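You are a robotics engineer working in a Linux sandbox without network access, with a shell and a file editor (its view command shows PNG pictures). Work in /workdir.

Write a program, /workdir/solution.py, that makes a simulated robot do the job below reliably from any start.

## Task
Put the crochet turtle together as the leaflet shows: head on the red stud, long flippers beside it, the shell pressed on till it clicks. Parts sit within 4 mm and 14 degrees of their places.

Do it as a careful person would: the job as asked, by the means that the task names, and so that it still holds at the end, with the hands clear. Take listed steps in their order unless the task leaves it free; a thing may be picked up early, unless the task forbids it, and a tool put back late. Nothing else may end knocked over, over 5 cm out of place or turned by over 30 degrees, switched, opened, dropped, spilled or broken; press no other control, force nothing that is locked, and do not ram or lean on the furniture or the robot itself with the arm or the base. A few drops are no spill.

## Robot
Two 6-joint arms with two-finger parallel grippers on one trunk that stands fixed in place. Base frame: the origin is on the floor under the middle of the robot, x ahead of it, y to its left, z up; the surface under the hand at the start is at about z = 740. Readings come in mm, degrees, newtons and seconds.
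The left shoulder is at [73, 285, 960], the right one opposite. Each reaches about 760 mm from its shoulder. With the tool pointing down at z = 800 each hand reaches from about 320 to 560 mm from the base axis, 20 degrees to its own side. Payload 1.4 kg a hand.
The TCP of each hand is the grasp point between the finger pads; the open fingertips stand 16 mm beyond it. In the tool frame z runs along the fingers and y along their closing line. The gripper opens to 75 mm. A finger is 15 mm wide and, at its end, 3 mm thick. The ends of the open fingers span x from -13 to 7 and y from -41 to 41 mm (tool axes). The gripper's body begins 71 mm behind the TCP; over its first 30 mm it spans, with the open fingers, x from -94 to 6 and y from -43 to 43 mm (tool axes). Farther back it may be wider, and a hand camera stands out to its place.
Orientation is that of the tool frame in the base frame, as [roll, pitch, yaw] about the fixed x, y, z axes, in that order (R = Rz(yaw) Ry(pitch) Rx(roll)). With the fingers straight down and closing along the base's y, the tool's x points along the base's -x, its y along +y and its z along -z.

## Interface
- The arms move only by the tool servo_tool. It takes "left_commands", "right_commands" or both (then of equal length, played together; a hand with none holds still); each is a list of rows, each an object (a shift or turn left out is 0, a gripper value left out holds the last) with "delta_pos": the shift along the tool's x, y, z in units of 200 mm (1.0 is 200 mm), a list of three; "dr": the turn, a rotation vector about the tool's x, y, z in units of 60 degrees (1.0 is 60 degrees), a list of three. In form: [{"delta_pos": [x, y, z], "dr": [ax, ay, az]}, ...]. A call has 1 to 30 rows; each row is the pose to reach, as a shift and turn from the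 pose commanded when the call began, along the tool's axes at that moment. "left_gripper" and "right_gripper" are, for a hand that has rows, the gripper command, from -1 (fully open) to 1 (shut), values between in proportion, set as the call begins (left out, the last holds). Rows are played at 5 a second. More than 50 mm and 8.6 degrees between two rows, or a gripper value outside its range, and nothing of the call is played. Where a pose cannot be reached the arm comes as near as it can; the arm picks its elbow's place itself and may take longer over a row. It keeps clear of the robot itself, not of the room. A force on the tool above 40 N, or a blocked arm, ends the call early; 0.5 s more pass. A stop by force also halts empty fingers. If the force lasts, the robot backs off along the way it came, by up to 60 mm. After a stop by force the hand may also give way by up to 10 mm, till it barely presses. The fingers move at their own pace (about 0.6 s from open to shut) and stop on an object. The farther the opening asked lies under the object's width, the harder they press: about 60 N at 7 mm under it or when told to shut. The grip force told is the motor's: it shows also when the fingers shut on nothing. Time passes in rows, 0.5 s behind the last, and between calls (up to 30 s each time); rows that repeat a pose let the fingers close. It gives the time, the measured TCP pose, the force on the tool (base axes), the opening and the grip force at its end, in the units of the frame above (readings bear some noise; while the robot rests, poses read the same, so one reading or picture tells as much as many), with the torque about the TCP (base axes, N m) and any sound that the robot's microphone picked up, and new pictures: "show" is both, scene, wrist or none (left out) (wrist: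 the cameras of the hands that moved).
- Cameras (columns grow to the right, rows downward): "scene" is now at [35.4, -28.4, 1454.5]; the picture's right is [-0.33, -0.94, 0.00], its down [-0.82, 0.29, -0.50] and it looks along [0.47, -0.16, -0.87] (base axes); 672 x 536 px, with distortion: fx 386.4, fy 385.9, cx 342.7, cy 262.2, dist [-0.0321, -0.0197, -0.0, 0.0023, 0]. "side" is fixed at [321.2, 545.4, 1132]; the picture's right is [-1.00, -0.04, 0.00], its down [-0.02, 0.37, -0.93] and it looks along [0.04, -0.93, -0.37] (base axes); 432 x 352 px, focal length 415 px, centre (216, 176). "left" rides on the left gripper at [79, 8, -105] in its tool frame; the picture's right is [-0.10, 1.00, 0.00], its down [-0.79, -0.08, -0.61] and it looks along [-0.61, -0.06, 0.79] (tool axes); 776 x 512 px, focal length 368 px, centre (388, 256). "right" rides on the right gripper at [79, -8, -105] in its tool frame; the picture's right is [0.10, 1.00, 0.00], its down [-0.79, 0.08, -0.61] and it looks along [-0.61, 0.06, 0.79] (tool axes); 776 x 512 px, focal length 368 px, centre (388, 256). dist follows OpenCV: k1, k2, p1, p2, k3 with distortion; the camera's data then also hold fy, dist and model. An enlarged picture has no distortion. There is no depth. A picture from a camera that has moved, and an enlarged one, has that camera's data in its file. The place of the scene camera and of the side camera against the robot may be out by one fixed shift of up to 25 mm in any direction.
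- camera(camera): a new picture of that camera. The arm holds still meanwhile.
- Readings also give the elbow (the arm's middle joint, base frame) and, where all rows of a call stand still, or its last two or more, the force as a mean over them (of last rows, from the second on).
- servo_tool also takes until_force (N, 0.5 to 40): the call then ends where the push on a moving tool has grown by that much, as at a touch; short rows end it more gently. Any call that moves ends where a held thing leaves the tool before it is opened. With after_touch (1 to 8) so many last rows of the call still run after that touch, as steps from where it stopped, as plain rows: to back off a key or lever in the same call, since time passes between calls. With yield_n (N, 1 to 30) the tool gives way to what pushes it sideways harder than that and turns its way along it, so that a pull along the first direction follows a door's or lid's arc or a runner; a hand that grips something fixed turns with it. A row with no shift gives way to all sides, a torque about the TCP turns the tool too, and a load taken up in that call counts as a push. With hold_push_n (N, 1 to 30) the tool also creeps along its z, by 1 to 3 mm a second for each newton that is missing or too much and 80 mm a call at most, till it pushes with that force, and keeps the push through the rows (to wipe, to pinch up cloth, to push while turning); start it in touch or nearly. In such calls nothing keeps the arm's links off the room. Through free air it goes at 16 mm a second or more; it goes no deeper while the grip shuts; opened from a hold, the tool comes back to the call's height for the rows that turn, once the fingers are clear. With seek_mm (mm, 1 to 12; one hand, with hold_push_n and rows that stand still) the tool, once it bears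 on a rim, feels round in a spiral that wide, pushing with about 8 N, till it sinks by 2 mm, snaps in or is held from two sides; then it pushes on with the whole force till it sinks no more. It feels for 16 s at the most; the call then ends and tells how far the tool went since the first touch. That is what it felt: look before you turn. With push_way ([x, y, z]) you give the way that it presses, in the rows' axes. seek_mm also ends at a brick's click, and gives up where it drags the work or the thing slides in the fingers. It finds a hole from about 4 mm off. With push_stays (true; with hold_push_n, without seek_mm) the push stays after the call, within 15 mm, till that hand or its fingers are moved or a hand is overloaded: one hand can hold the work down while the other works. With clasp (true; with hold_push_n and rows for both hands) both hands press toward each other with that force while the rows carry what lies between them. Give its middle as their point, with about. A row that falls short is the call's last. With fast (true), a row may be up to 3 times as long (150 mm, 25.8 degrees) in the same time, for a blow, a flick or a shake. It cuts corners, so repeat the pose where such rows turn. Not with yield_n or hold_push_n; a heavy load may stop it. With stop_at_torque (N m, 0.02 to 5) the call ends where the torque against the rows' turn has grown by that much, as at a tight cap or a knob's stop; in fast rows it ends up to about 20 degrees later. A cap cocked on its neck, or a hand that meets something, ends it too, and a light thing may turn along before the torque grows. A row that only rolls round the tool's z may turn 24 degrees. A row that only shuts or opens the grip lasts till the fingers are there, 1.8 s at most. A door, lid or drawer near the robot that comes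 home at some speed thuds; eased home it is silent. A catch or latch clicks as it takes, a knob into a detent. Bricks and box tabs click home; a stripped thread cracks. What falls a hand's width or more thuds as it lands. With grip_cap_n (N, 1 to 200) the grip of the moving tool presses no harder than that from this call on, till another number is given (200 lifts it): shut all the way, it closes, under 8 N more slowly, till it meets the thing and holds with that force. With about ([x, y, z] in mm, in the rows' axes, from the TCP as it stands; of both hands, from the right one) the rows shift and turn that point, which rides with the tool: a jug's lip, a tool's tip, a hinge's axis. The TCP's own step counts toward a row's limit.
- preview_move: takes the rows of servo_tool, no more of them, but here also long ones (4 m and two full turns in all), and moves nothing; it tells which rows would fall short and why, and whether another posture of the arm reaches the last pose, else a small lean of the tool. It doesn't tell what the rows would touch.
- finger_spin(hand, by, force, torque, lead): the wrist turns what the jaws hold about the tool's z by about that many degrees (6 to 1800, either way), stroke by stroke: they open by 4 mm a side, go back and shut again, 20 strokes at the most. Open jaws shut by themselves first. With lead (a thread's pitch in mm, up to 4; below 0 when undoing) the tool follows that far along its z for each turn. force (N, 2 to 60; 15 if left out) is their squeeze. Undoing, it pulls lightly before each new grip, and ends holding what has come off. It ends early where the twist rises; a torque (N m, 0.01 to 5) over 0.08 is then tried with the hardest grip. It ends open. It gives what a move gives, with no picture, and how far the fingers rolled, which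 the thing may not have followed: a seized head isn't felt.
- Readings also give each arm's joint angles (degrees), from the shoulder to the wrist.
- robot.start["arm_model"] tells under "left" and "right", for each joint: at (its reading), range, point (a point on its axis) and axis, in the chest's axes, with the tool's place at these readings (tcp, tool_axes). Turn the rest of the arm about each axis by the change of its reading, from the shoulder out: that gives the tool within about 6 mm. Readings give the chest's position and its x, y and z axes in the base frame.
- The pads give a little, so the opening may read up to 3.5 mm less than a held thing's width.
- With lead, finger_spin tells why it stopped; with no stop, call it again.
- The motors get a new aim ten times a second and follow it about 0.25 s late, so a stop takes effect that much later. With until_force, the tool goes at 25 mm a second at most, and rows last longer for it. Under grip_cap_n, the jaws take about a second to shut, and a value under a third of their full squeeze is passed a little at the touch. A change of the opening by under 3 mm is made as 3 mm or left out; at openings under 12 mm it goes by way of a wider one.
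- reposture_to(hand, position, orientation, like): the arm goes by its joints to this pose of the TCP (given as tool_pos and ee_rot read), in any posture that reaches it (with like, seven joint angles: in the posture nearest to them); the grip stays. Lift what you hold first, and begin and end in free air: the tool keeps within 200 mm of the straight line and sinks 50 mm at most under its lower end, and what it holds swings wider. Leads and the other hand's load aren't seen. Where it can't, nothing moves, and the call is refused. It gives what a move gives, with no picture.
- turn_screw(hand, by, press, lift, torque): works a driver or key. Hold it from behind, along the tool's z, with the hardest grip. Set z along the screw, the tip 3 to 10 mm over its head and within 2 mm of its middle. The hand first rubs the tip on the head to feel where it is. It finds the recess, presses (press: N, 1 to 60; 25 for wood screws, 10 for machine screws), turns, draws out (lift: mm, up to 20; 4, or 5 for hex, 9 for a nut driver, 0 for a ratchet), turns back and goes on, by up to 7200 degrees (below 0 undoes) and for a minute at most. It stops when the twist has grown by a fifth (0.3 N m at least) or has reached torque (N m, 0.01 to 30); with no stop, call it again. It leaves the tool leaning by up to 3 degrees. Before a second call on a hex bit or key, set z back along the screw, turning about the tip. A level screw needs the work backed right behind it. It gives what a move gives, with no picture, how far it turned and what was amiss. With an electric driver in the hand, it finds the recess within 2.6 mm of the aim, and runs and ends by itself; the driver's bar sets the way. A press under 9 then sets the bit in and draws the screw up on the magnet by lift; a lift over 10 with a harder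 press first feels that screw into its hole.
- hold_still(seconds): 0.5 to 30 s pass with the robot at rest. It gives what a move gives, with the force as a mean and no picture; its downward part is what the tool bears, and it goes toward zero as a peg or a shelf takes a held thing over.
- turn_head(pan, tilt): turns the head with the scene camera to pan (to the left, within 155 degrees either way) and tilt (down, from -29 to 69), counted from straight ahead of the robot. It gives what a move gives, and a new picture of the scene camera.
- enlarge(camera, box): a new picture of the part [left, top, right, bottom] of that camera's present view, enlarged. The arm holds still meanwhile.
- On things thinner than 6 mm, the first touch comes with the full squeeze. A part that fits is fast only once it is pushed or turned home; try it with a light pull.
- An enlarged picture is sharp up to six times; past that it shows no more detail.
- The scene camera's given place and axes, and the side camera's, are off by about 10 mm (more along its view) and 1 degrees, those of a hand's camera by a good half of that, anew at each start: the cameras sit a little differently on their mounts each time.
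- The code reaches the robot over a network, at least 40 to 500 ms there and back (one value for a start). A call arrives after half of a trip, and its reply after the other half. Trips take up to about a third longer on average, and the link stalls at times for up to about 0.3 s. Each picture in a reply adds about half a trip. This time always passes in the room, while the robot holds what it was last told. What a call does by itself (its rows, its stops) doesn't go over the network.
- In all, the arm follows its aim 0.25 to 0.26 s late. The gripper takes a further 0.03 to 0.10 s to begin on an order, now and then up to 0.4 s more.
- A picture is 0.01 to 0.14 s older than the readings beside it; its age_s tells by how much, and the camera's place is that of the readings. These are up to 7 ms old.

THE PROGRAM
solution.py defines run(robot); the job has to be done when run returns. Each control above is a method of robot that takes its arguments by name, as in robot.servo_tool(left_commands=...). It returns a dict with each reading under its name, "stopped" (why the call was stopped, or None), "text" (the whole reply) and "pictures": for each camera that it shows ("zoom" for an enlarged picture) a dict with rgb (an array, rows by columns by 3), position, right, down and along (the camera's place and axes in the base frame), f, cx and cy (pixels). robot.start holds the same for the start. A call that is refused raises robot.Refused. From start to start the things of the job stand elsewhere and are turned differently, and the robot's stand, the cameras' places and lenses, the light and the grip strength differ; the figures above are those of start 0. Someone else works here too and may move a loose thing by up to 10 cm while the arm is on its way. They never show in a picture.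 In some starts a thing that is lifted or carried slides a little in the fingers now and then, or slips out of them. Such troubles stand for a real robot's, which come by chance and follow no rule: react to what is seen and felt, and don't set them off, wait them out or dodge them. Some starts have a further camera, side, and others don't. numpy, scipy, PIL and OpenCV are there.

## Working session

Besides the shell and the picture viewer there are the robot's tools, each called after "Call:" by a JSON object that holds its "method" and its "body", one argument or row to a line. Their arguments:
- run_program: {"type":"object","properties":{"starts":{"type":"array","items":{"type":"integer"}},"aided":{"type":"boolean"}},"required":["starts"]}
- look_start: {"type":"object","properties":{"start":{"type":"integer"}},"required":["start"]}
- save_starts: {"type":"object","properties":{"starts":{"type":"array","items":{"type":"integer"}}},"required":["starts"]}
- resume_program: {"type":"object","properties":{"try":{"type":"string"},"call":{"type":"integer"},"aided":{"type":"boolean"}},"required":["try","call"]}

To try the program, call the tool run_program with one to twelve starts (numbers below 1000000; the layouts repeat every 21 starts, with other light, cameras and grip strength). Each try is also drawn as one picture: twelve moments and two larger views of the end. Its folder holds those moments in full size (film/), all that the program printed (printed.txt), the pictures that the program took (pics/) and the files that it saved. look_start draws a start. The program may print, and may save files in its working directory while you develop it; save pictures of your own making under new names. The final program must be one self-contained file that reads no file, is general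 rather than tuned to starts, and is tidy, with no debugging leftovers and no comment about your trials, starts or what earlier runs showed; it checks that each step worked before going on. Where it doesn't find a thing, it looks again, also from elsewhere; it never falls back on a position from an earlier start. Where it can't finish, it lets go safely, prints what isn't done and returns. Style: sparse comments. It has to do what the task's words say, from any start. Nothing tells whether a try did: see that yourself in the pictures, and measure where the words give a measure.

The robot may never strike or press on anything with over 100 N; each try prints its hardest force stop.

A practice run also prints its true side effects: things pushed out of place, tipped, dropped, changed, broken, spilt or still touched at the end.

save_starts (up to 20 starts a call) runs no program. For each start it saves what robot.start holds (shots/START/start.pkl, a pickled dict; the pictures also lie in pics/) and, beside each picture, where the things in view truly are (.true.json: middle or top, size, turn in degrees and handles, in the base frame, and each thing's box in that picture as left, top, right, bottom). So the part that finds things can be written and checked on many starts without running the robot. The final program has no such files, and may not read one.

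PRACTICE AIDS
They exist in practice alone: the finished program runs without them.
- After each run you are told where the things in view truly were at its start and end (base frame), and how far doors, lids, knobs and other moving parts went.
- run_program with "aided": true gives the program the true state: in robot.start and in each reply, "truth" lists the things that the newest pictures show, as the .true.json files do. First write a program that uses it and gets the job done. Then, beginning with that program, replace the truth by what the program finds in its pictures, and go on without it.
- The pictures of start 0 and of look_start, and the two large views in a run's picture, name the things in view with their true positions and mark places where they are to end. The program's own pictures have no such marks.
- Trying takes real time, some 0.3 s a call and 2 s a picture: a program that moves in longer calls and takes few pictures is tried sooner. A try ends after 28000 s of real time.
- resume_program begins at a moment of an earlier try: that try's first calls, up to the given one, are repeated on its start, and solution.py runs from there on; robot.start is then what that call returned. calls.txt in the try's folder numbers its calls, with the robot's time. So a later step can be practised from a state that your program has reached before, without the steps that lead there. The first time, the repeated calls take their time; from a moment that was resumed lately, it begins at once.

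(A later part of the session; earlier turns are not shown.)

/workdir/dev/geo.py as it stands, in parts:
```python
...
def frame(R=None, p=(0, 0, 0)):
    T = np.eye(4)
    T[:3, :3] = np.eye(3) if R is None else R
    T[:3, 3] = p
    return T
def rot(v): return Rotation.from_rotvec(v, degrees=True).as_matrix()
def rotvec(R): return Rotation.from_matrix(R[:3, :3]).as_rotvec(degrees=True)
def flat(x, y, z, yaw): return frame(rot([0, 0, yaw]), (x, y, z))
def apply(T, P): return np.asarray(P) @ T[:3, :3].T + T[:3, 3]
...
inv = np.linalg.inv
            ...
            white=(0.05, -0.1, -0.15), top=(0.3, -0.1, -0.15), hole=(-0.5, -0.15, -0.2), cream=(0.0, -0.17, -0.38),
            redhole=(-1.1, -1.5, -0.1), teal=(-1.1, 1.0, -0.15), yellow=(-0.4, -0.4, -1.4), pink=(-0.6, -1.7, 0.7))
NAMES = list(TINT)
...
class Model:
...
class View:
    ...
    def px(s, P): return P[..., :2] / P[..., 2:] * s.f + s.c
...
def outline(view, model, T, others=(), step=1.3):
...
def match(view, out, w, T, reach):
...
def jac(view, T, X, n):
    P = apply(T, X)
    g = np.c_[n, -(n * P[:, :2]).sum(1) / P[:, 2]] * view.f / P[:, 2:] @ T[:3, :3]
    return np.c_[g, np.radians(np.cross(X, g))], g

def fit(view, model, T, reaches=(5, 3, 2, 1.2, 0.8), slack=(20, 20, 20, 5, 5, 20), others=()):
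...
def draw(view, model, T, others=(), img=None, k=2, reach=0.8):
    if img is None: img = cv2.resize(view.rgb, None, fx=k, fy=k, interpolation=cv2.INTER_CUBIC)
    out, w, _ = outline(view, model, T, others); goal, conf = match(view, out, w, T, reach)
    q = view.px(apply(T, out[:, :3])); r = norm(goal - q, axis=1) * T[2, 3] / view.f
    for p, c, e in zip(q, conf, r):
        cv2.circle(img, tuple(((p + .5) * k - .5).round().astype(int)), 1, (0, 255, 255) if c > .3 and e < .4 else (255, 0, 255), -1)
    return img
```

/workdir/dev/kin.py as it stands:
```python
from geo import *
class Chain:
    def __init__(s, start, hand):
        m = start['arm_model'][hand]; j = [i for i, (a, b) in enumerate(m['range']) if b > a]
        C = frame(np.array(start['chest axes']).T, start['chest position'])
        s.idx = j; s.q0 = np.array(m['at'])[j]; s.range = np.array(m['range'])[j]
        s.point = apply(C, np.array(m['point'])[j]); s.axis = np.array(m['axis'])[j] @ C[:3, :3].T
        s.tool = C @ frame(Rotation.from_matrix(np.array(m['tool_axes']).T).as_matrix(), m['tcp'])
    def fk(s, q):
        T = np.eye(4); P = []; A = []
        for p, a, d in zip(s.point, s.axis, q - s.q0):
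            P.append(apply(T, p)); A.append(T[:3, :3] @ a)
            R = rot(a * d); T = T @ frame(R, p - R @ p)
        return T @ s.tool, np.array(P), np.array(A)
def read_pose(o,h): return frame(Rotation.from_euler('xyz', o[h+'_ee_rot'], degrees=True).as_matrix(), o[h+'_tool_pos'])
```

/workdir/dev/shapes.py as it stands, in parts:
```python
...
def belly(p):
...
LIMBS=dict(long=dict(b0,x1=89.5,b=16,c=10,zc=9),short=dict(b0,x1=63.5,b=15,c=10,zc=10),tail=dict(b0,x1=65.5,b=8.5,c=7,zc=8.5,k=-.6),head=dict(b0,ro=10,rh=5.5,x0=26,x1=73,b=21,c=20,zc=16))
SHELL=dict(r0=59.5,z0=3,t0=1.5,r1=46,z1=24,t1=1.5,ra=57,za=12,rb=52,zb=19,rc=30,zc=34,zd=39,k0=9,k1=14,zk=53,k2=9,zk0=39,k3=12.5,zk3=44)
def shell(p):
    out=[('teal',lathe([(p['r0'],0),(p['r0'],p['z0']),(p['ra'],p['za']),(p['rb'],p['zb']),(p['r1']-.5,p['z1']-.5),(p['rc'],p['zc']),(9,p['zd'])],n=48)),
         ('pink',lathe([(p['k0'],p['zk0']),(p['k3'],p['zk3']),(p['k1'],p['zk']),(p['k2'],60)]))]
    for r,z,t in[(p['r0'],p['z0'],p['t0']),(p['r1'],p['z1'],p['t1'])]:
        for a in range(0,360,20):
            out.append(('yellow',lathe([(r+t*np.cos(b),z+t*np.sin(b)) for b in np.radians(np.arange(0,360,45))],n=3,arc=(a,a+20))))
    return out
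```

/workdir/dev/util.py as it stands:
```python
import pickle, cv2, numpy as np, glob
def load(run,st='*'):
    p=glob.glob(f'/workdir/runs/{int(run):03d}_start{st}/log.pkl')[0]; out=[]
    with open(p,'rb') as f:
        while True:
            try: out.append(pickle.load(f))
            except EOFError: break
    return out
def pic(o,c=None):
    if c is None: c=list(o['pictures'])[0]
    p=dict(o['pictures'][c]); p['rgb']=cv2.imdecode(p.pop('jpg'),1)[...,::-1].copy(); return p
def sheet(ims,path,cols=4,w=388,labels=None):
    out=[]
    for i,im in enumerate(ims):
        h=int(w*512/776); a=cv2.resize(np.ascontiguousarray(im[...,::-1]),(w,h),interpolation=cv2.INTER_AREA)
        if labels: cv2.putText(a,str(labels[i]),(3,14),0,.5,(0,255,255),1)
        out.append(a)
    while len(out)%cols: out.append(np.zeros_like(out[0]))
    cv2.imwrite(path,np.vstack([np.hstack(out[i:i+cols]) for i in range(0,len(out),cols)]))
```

View /workdir/v/a.jpg

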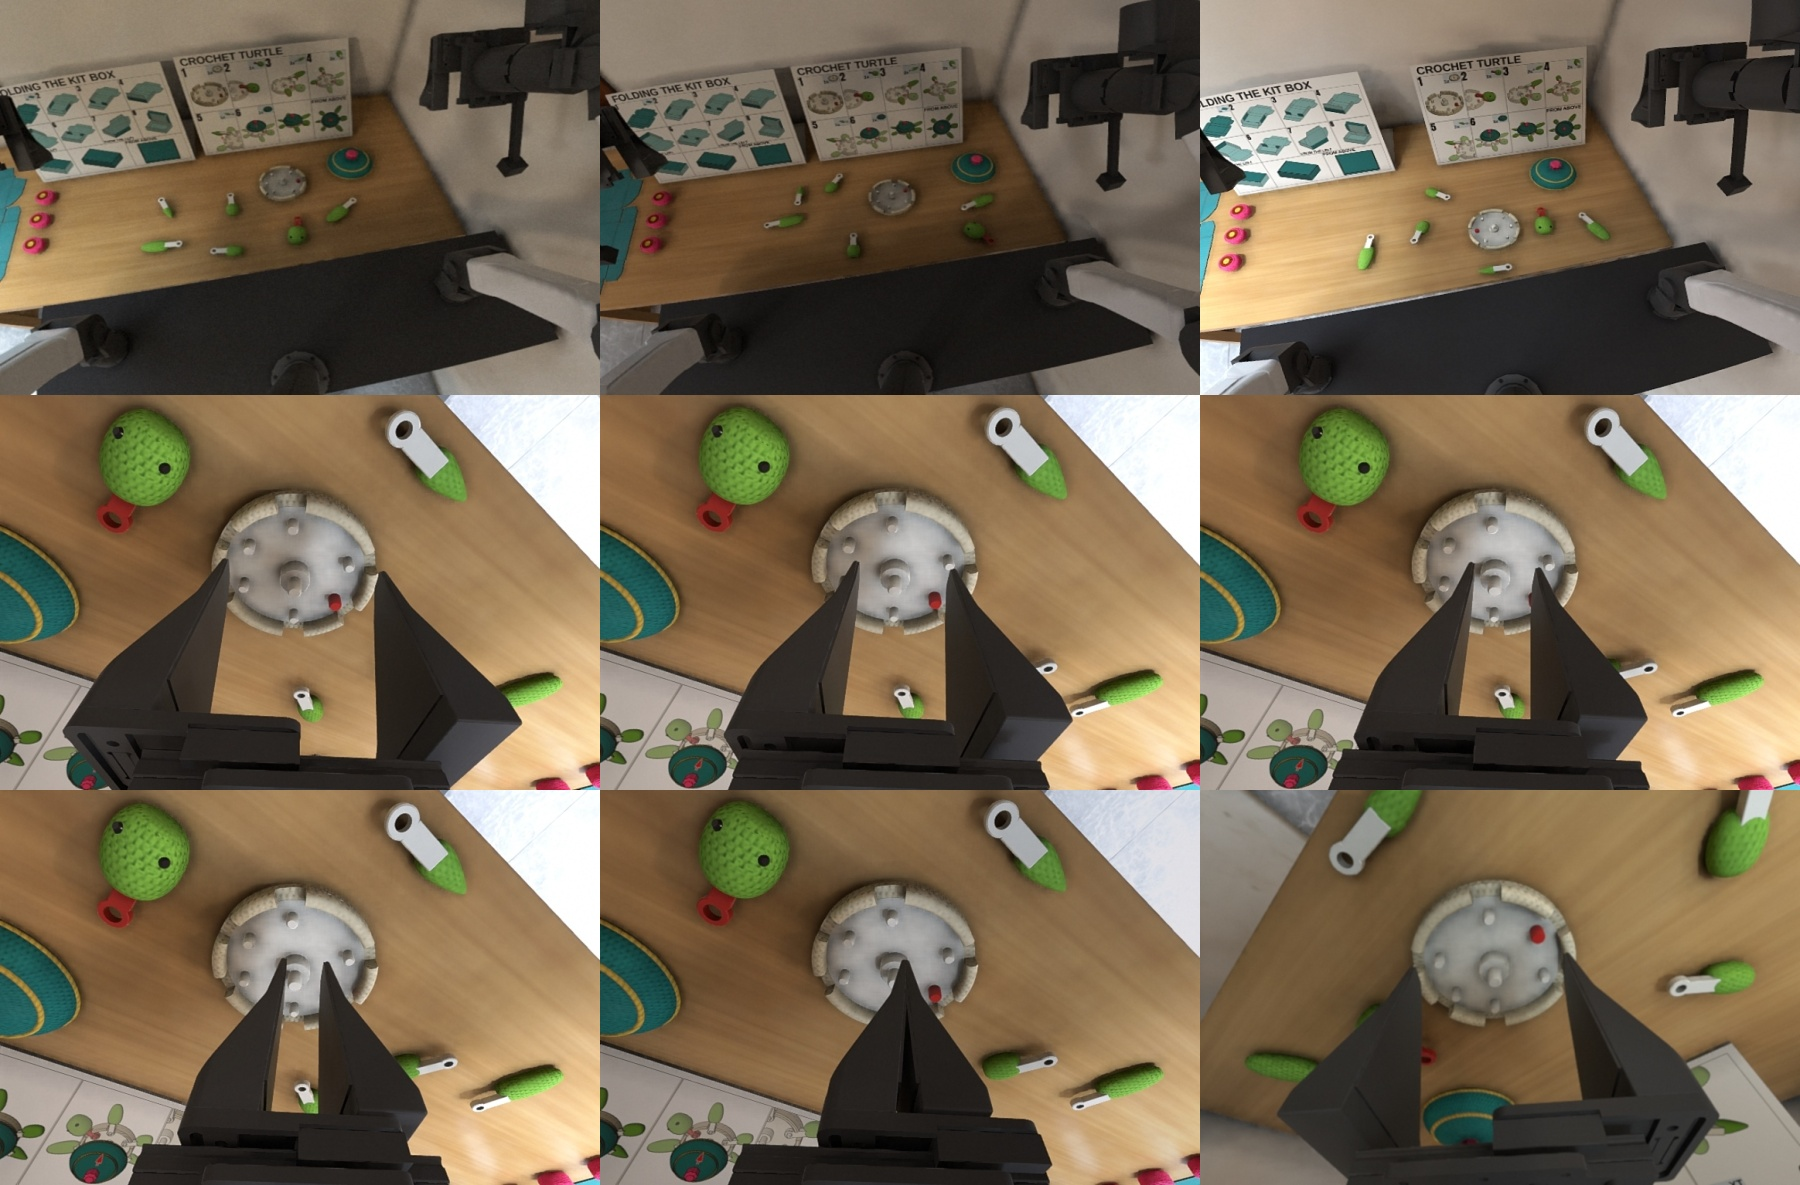

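```bash
cd /workdir && export OMP_NUM_THREADS=1 OPENBLAS_NUM_THREADS=1; cat > dev/cal2.py <<'E'
import sys; sys.path.insert(0,'/workdir/dev')
from util import *
from kin import *
from shapes import *
import json
from scipy.optimize import least_squares
np.set_printoptions(suppress=True,linewidth=160,precision=2)
M=Model(belly(json.load(open('dev/belly.json'))))
for st in (5,12,16):
  L=load(4,st); t=[t for t in L[0][3]['truth'] if t['name']=='turtle belly'][0]; W=flat(*t['centre'][:2],740,t['yaw'])
  for h in('right','left'):
    ch=Chain(L[0][3],h); D=[]
    for n,name,kw,o in L:
        if name=='enlarge' and kw['camera']==h:
            v=View(pic(o)); T=inv(v.T)@W; best=None
            for dx,dy in [(0,0),(12,0),(-12,0),(0,12),(0,-12)]:
                t_,_=fit(v,M,frame(None,(dx,dy,0))@T,(14,10,6),(50,50,5,1,1,4)); t_,sc=fit(v,M,t_,(4,2,1.2,.8))
                if best is None or sc>best[1]: best=t_,sc
                if sc>.5: break
            q=np.array(L[n-1][3][h+'_joint angles'])[ch.idx]; F,P,A=ch.fk(q)
            if best[1]>.4: D.append((v.T,best[0],P,A,F))
    def res(x):
        out=[]
        for Tc,T,P,A,F in D:
            E=np.eye(4)
            for j in range(6): R=rot(A[j]*x[j]); E=E@frame(R,P[j]-R@P[j])
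            e=inv(W)@E@Tc@frame(rot(x[9:12]),x[6:9])@T; out+=[*e[:3,3],*rotvec(e)*4]
        return np.r_[out,x[:6]/3,x[6:9]/4,x[9:12]/.6]
    s=least_squares(res,np.zeros(12)); print(st,h,len(D),'joints',s.x[:6],'cam',s.x[6:],'rms',np.sqrt(np.mean(s.fun[:-12].reshape(-1,6)**2,0)))
    e=np.array([np.r_[(Tc@T-W)[:3,3],rotvec(Tc@T@inv(W))] for Tc,T,*_ in D]); print('    raw mean',e.mean(0),'max',abs(e).max(0))
E
python3 dev/cal2.py; python3 -c "
import sys; sys.path.insert(0,'dev')
from util import *
L=load(4,16)
P=[pic(o) for n,name,kw,o in L if kw.get('show')]
print([o[('right' if 'right_commands' in kw else 'left')+'_opening'] for n,name,kw,o in L if kw.get('show')])
def g(p,x0,x1,y0,y1,k):
    a=(255*(p['rgb'][y0:y1,x0:x1,::-1]/255)**.55).astype('uint8'); a=cv2.resize(a,None,fx=k,fy=k,interpolation=cv2.INTER_CUBIC)
    for x in range(x0,x1,20): cv2.putText(a,str(x),((x-x0)*k,10),0,.35,(255,0,0)); a[12:20,(x-x0)*k]=255
    for y in range(y0,y1,20): cv2.putText(a,str(y),(0,(y-y0)*k+4),0,.35,(255,0,0)); a[(y-y0)*k,24:32]=255
    return a
cv2.imwrite('v/a.jpg',np.vstack([g(P[0],60,700,200,480,2),g(P[4],60,700,200,480,2)]))"
```

```text
5 right 6 joints [ 0.49 -2.31  2.91 -2.51  0.49  1.56] cam [  6.06 -10.81  -5.77   0.04   0.01  -0.26] rms [0.76 0.81 0.59 0.35 0.32 0.54]
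    raw mean [ 6.82 -2.14 -3.21 -0.59  1.93  0.86] max [12.06 17.12  4.07  0.84  2.07  0.98]
5 left 6 joints [-0.05  2.07 -0.95 -0.58  0.88 -2.56] cam [-3.77  1.22  5.62  0.14 -0.38  0.07] rms [0.28 0.5  0.44 0.27 0.22 0.63]
    raw mean [-4.96  1.77 17.28 -0.82  0.09  2.81] max [ 7.12  6.05 17.88  0.93  0.35  3.03]
12 right 6 joints [-1.09  1.01 -0.23  0.18 -1.32  0.52] cam [ 2.34  0.09  0.79 -0.05  0.03 -0.09] rms [1.14 0.31 0.43 0.49 0.38 0.49]
    raw mean [ 1.67  2.32  6.83 -0.5  -1.5   1.53] max [4.42 5.73 7.93 0.77 1.8  1.67]
12 left 4 joints [ 0.39 -2.57  5.84 -5.9  -0.01  3.69] cam [-5.93 -5.97  3.27 -0.21  0.04  0.17] rms [2.17 0.54 0.82 1.23 0.81 0.53]
    raw mean [ 3.74  6.41 10.19  2.21  2.1  -3.15] max [ 4.27  9.35 11.61  2.3   2.25  3.26]
16 right 6 joints [ 0.34 -0.55  1.57 -1.89  0.65  1.17] cam [-1.75 -1.14 -0.75 -0.05 -0.1   0.09] rms [0.61 0.59 0.55 0.29 0.32 0.44]
    raw mean [-1.08  1.44  2.75 -0.15  1.13  0.95] max [3.14 3.55 3.45 0.28 1.26 1.06]
16 left 6 joints [ 1.42 -0.91  1.66 -1.93  2.45  2.77] cam [ 3.84 -1.84 -1.21  0.2   0.71  0.17] rms [0.76 0.84 0.61 0.25 0.25 0.45]
    raw mean [-3.63 -1.83  1.03 -0.93  2.91 -1.69] max [8.5  4.68 1.93 1.32 3.4  1.81]
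[75.2, 44.8, 30.0, 18.0, 0.0, 75.2, 44.8, 30.0, 18.0, 0.0]
```

View /workdir/v/a.jpg

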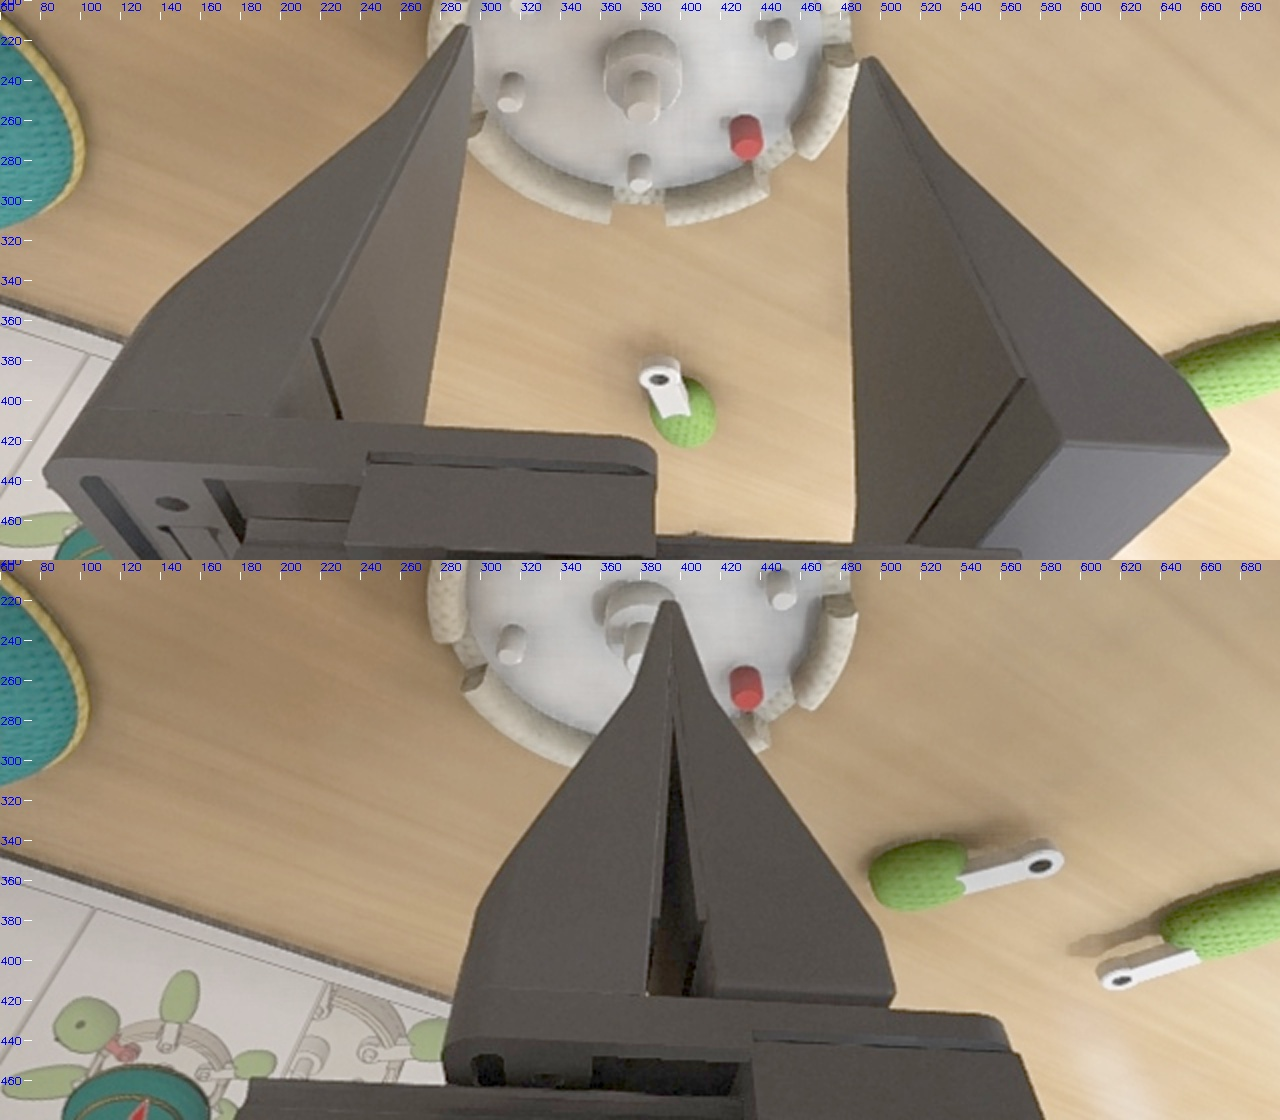

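```bash
cd /workdir && export OMP_NUM_THREADS=1 OPENBLAS_NUM_THREADS=1; sed -i "s/pink=(-0.6, -1.7, 0.7))/pink=(-0.6, -1.7, 0.7), dark=(-1.5, -0.1, -0.1))/" dev/geo.py && cat >> dev/shapes.py <<'E'
FING=dict(xa0=-5,xa1=6.5,ta=2,za=16,xb0=-27,xb1=6,tb=6.1,zb=-15,xc0=-54,xc1=4,tc=24.5,zc=-52,xd0=-65,xd1=5.8,td=24,zd=-67)
def fingers(p,g):
    lv=[np.array([(p[f'x{k}0'],0,p['z'+k]),(p[f'x{k}1'],0,p['z'+k]),(p[f'x{k}1'],p['t'+k],p['z'+k]),(p[f'x{k}0']+5,p['t'+k],p['z'+k])]) for k in 'abcd']
    return [('dark',(np.concatenate(v)+[0,g/2,0])*[1,s,1]) for v in (lv[:2],lv[1:]) for s in(1,-1)]
E
cat > dev/fitfing.py <<'E'
import sys; sys.path.insert(0,'/workdir/dev')
from util import *
from kin import *
from shapes import *
import json
np.set_printoptions(suppress=True,linewidth=160,precision=2)
G=[]
for st in (5,12,16):
    L=load(4,st)
    for h in('right','left'):
        G.append([(View(pic(o)),o[h+'_opening'],read_pose(o,h)) for n,name,kw,o in L if kw.get('show') and h+'_commands' in kw])
for st in range(20):
    if st in(5,12,16): continue
    o=pickle.load(open(f'shots/{st}/start.pkl','rb'))
    for h in('right','left'): G.append([(View(o['pictures'][h]),75,read_pose(o,h))])
p=dict(FING); keys=[k for k in p if k not in('za',)]; nk=len(keys); N=[inv(g[0][0].T)@g[0][2] for g in G]; Ts=[]
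for g,T in zip(G,N):
    M=Model(fingers(p,75)); Ts.append(fit(g[0][0],M,T,(12,8,5,3,2),(6,6,6,.7,.7,.7))[0])
p0=dict(p)
for it,reach in enumerate([3,2.5,2,2,1.5,1.5,1.2,1.2,1,1]):
    H=np.zeros((nk+6*len(G),)*2); b=np.zeros(len(H)); sc=[]
    for j,g in enumerate(G):
        for v,op,_ in g:
            M=Model(fingers(p,op)); dV=np.stack([(np.concatenate([x for _,x in fingers({**p,k:p[k]+1e-3},op)])-M.all)/1e-3 for k in keys],-1)
            T=Ts[j]; out,w,_=outline(v,M,T,step=1); k=out[:,2]>-50; out,w=out[k],w[k]; goal,conf=match(v,out,w,T,reach); X,n=out[:,:3],out[:,3:5]
            Pc=apply(T,X); mm=Pc[:,2].mean()/v.f; r=((goal-v.px(Pc))*n).sum(1)*mm
            Jp,Gr=jac(v,T,X,n); t=out[:,8][:,None,None]
            Js=np.einsum('nc,nck->nk',Gr,dV[out[:,6].astype(int)]*(1-t)+dV[out[:,7].astype(int)]*t)
            J=np.zeros((len(r),len(H))); J[:,:nk]=Js*mm; J[:,nk+6*j:nk+6*j+6]=Jp*mm
            sig=reach*.35; wt=conf/(1+(r/sig)**2)/.3**2/4
            H+=J.T@(J*wt[:,None]); b+=J.T@(wt*r); sc.append(np.mean(conf*(abs(r)<.4)))
        a=nk+6*j; D=inv(Ts[j])@N[j]; pr=1/np.array([5,5,5,.6,.6,.6])**2
        H[a:a+6,a:a+6]+=np.diag(pr); b[a:a+6]+=pr*np.r_[D[:3,3],rotvec(D)]
    H[:nk,:nk]+=np.eye(nk)*.3; b[:nk]+=.2*np.array([p0[k]-p[k] for k in keys])
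    x=np.linalg.solve(H,b)
    for k,d in zip(keys,x): p[k]+=d
    for j in range(len(G)): d=x[nk+6*j:nk+6*j+6]; Ts[j]=Ts[j]@frame(rot(d[3:]),d[:3])
print({k:round(float(v),2) for k,v in p.items()},np.round(sc,2))
E=np.array([np.r_[(inv(T)-inv(n))[:3,3],rotvec(n@inv(T))] for T,n in zip(Ts,N)]); print(E[:6]); print('mean',E.mean(0),'sd',E.std(0),'max',abs(E).max(0))
json.dump(p,open('dev/finger.json','w'))
sheet([draw(G[j][i][0],Model(fingers(p,G[j][i][1])),Ts[j])[350:950,200:1350] for j,i in[(0,0),(0,2),(3,3),(10,0)]],'v/a.jpg',2,800)
E
python3 dev/fitfing.py
```

```text
{'xa0': -6.1, 'xa1': 5.61, 'ta': 2.29, 'za': 16.0, 'xb0': -25.35, 'xb1': 5.58, 'tb': 7.13, 'zb': -10.17, 'xc0': -53.94, 'xc1': 5.58, 'tc': 24.8, 'zc': -51.9, 'xd0': -64.84, 'xd1': 5.79, 'td': 24.0, 'zd': -67.11} [0.59 0.34 0.29 0.26 0.12 0.62 0.4  0.33 0.29 0.08 0.72 0.37 0.32 0.25 0.16 0.67 0.45 0.39 0.33 0.01 0.69 0.37 0.3  0.34 0.1  0.36 0.34 0.33 0.29 0.04 0.67
 0.71 0.67 0.76 0.64 0.75 0.65 0.69 0.69 0.76 0.69 0.58 0.63 0.79 0.66 0.7  0.45 0.65 0.54 0.61 0.58 0.67 0.65 0.35 0.56 0.6  0.5  0.71 0.61 0.69 0.66 0.74
 0.66 0.76]
[[ 9.52  6.05 -0.36  0.88 -0.12 -0.15]
 [-7.1  -5.29 14.83  0.47 -0.47 -0.05]
 [-2.18  2.73  7.61  0.31 -0.03 -0.03]
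 [-0.25 -3.29 11.67  0.32 -0.33 -0.04]
 [ 1.2  -2.04  4.29 -0.22 -0.18  0.24]
 [ 2.75  3.    1.6  -0.24  0.44  0.39]]
mean [-0.11 -0.49  3.92 -0.03 -0.08 -0.09] sd [4.78 3.62 4.83 0.35 0.34 0.25] max [ 9.52  9.44 14.83  0.88  0.95  0.62]
```

View /workdir/v/a.jpg

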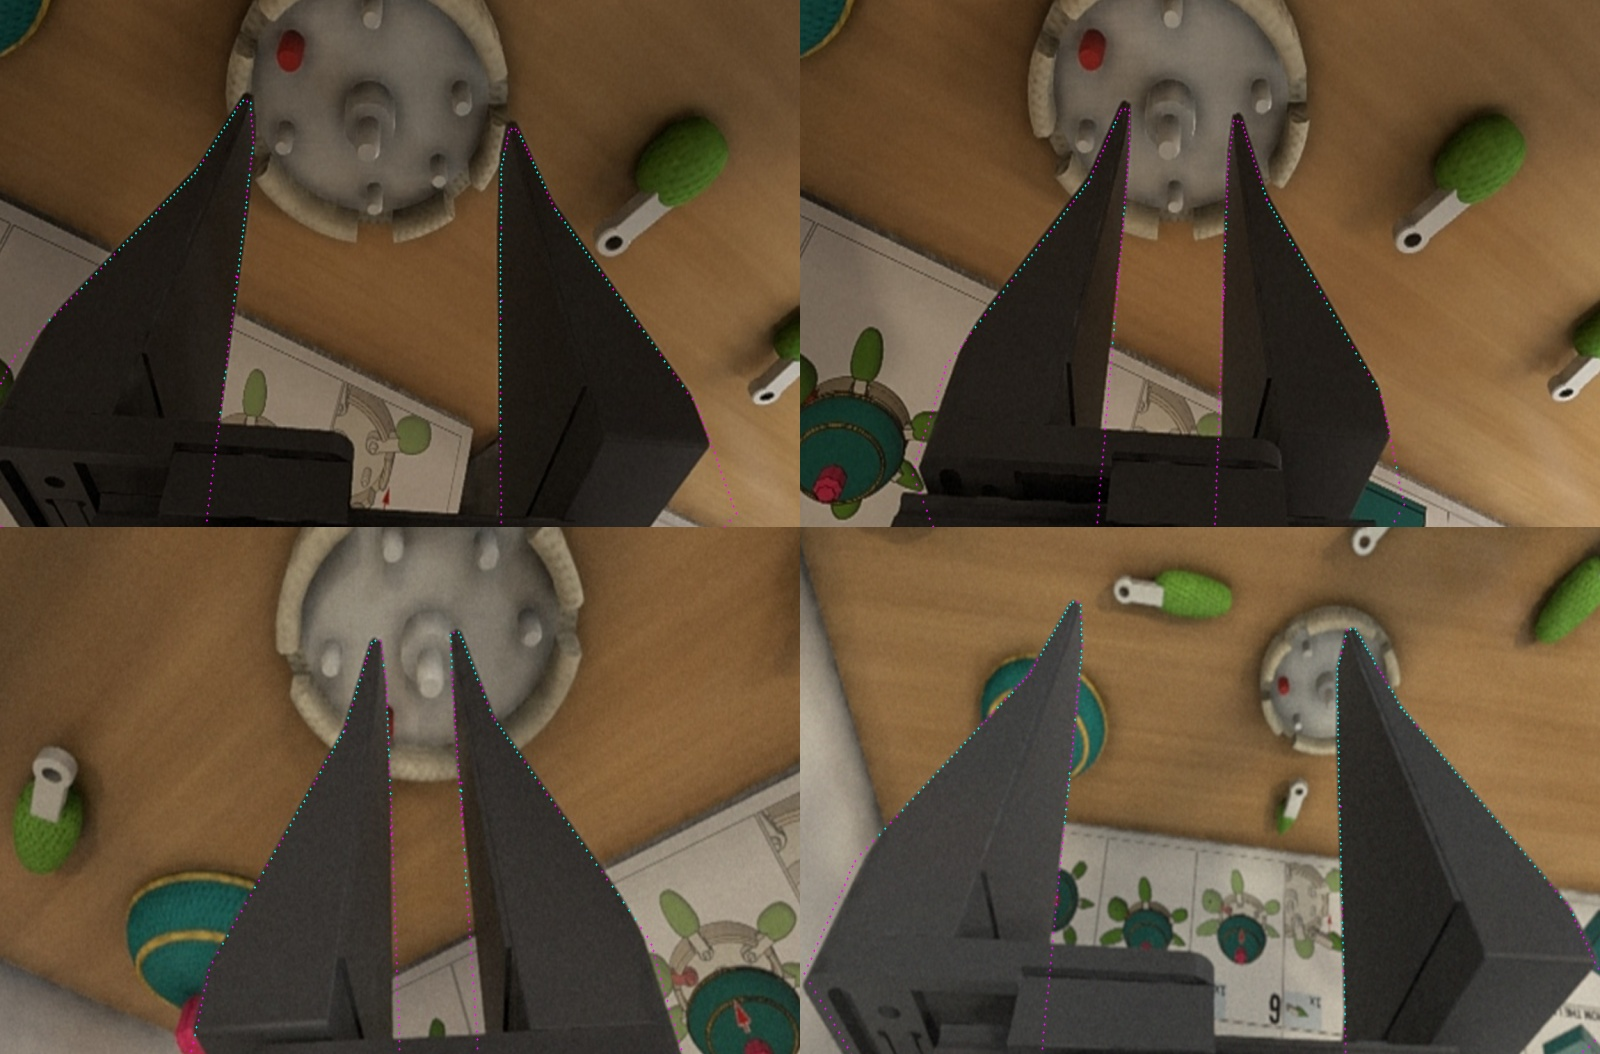

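```bash
cd /workdir && export OMP_NUM_THREADS=1 OPENBLAS_NUM_THREADS=1; sed -i "s/dark=(-1.5, -0.1, -0.1))/dark=(-3.5, -0.1, -0.1))/" dev/geo.py && python3 - <<'E'
s=open('dev/shapes.py').read()
s=s.replace("FING=dict(","FING=dict(ia=0,ib=.5,ic=1,id=1,")
s=s.replace("(p[f'x{k}0'],0,p['z'+k]),(p[f'x{k}1'],0,p['z'+k])","(p[f'x{k}0'],p['i'+k],p['z'+k]),(p[f'x{k}1'],p['i'+k],p['z'+k])")
open('dev/shapes.py','w').write(s)
s=open('dev/fitfing.py').read()
s=s.replace("[3,2.5,2,2,1.5,1.5,1.2,1.2,1,1]","[3,3,3,2.5,2.5,2.5,2,2,2,1.5,1.5,1.5,1.2,1.2,1,1,1,1]").replace("if k not in('za',)","if k not in()").replace("np.round(sc,2))","np.round(sc,1))")
open('dev/fitfing.py','w').write(s)
E
python3 dev/fitfing.py & 
python3 - <<'E'
import re
s=open('dev/shapes.py').read()
s=s.replace("[(p['r0'],0),(p['r0'],p['z0']),","[(p['rt'],0),(p['rt'],p['z0']),").replace("(p['r1']-.5,p['z1']-.5)","(p['re'],p['ze'])").replace("SHELL=dict(r0=59.5,z0=3,t0=1.5,r1=46,z1=24,t1=1.5,ra=57,za=12,rb=52,zb=19,rc=30,zc=34","SHELL=dict(rt=59.5,re=44,ze=26.5,r0=59.5,z0=3,t0=1.7,r1=45.5,z1=25,t1=1.7,ra=57.5,za=10.5,rb=52,zb=20,rc=30,zc=33")
open('/tmp/shapes_new.py','w').write(s)
E
sleep 5; cp /tmp/shapes_new.py dev/shapes.py; python3 dev/fitshape.py shell | head -2; wait
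```

```text
{'ia': 0.11, 'ib': 0.8, 'ic': 2.41, 'id': 4.15, 'xa0': -6.16, 'xa1': 6.0, 'ta': 2.68, 'za': 12.51, 'xb0': -27.98, 'xb1': 5.83, 'tb': 7.47, 'zb': -13.49, 'xc0': -51.51, 'xc1': 6.35, 'tc': 23.91, 'zc': -53.6, 'xd0': -71.89, 'xd1': 5.8, 'td': 24.0, 'zd': -60.3} [0.8 0.8 0.8 0.7 0.1 0.8 0.9 0.8 0.8 0.1 0.8 0.8 0.8 0.7 0.1 0.8 0.8 0.8 0.8 0.1 0.8 0.8 0.7 0.7 0.  0.6 0.7 0.7 0.6 0.1 0.8 0.8 0.8 0.8 0.7 0.8 0.8 0.8 0.8
 0.9 0.8 0.8 0.7 0.9 0.7 0.8 0.7 0.8 0.7 0.8 0.8 0.7 0.8 0.3 0.7 0.8 0.7 0.9 0.8 0.8 0.8 0.8 0.8 0.9]
[[12.29  6.3  -5.45 -0.03 -0.26 -0.12]
 [-5.48 -4.98 10.45 -0.09 -0.48  0.16]
 [-0.44  2.97  2.89 -0.21 -0.2  -0.02]
 [ 0.91 -3.4   7.07  0.23 -0.24 -0.02]
 [ 2.39 -1.97 -0.86 -0.32 -0.3   0.14]
 [ 3.6   2.84 -3.6   0.01  0.56  0.39]]
mean [ 0.78 -0.39 -0.26 -0.09 -0.13 -0.02] sd [4.76 3.51 5.03 0.3  0.28 0.28] max [12.29  8.93 10.45  0.71  0.67  0.56]
shell {'rt': 59.72, 're': 43.29, 'ze': 26.63, 'r0': 59.5, 'z0': 3.8, 't0': 2.45, 'r1': 45.39, 'z1': 25.39, 't1': 2.39, 'ra': 58.08, 'za': 10.86, 'rb': 52.39, 'zb': 21.03, 'rc': 30.12, 'zc': 33.17, 'zd': 39.0, 'k0': 11.26, 'k1': 14.11, 'zk': 54.23, 'k2': 8.86, 'zk0': 38.12, 'k3': 13.75, 'zk3': 43.35} [0.67 0.68 0.67 0.59 0.66 0.62]
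size [123.9 123.9  60. ]
```

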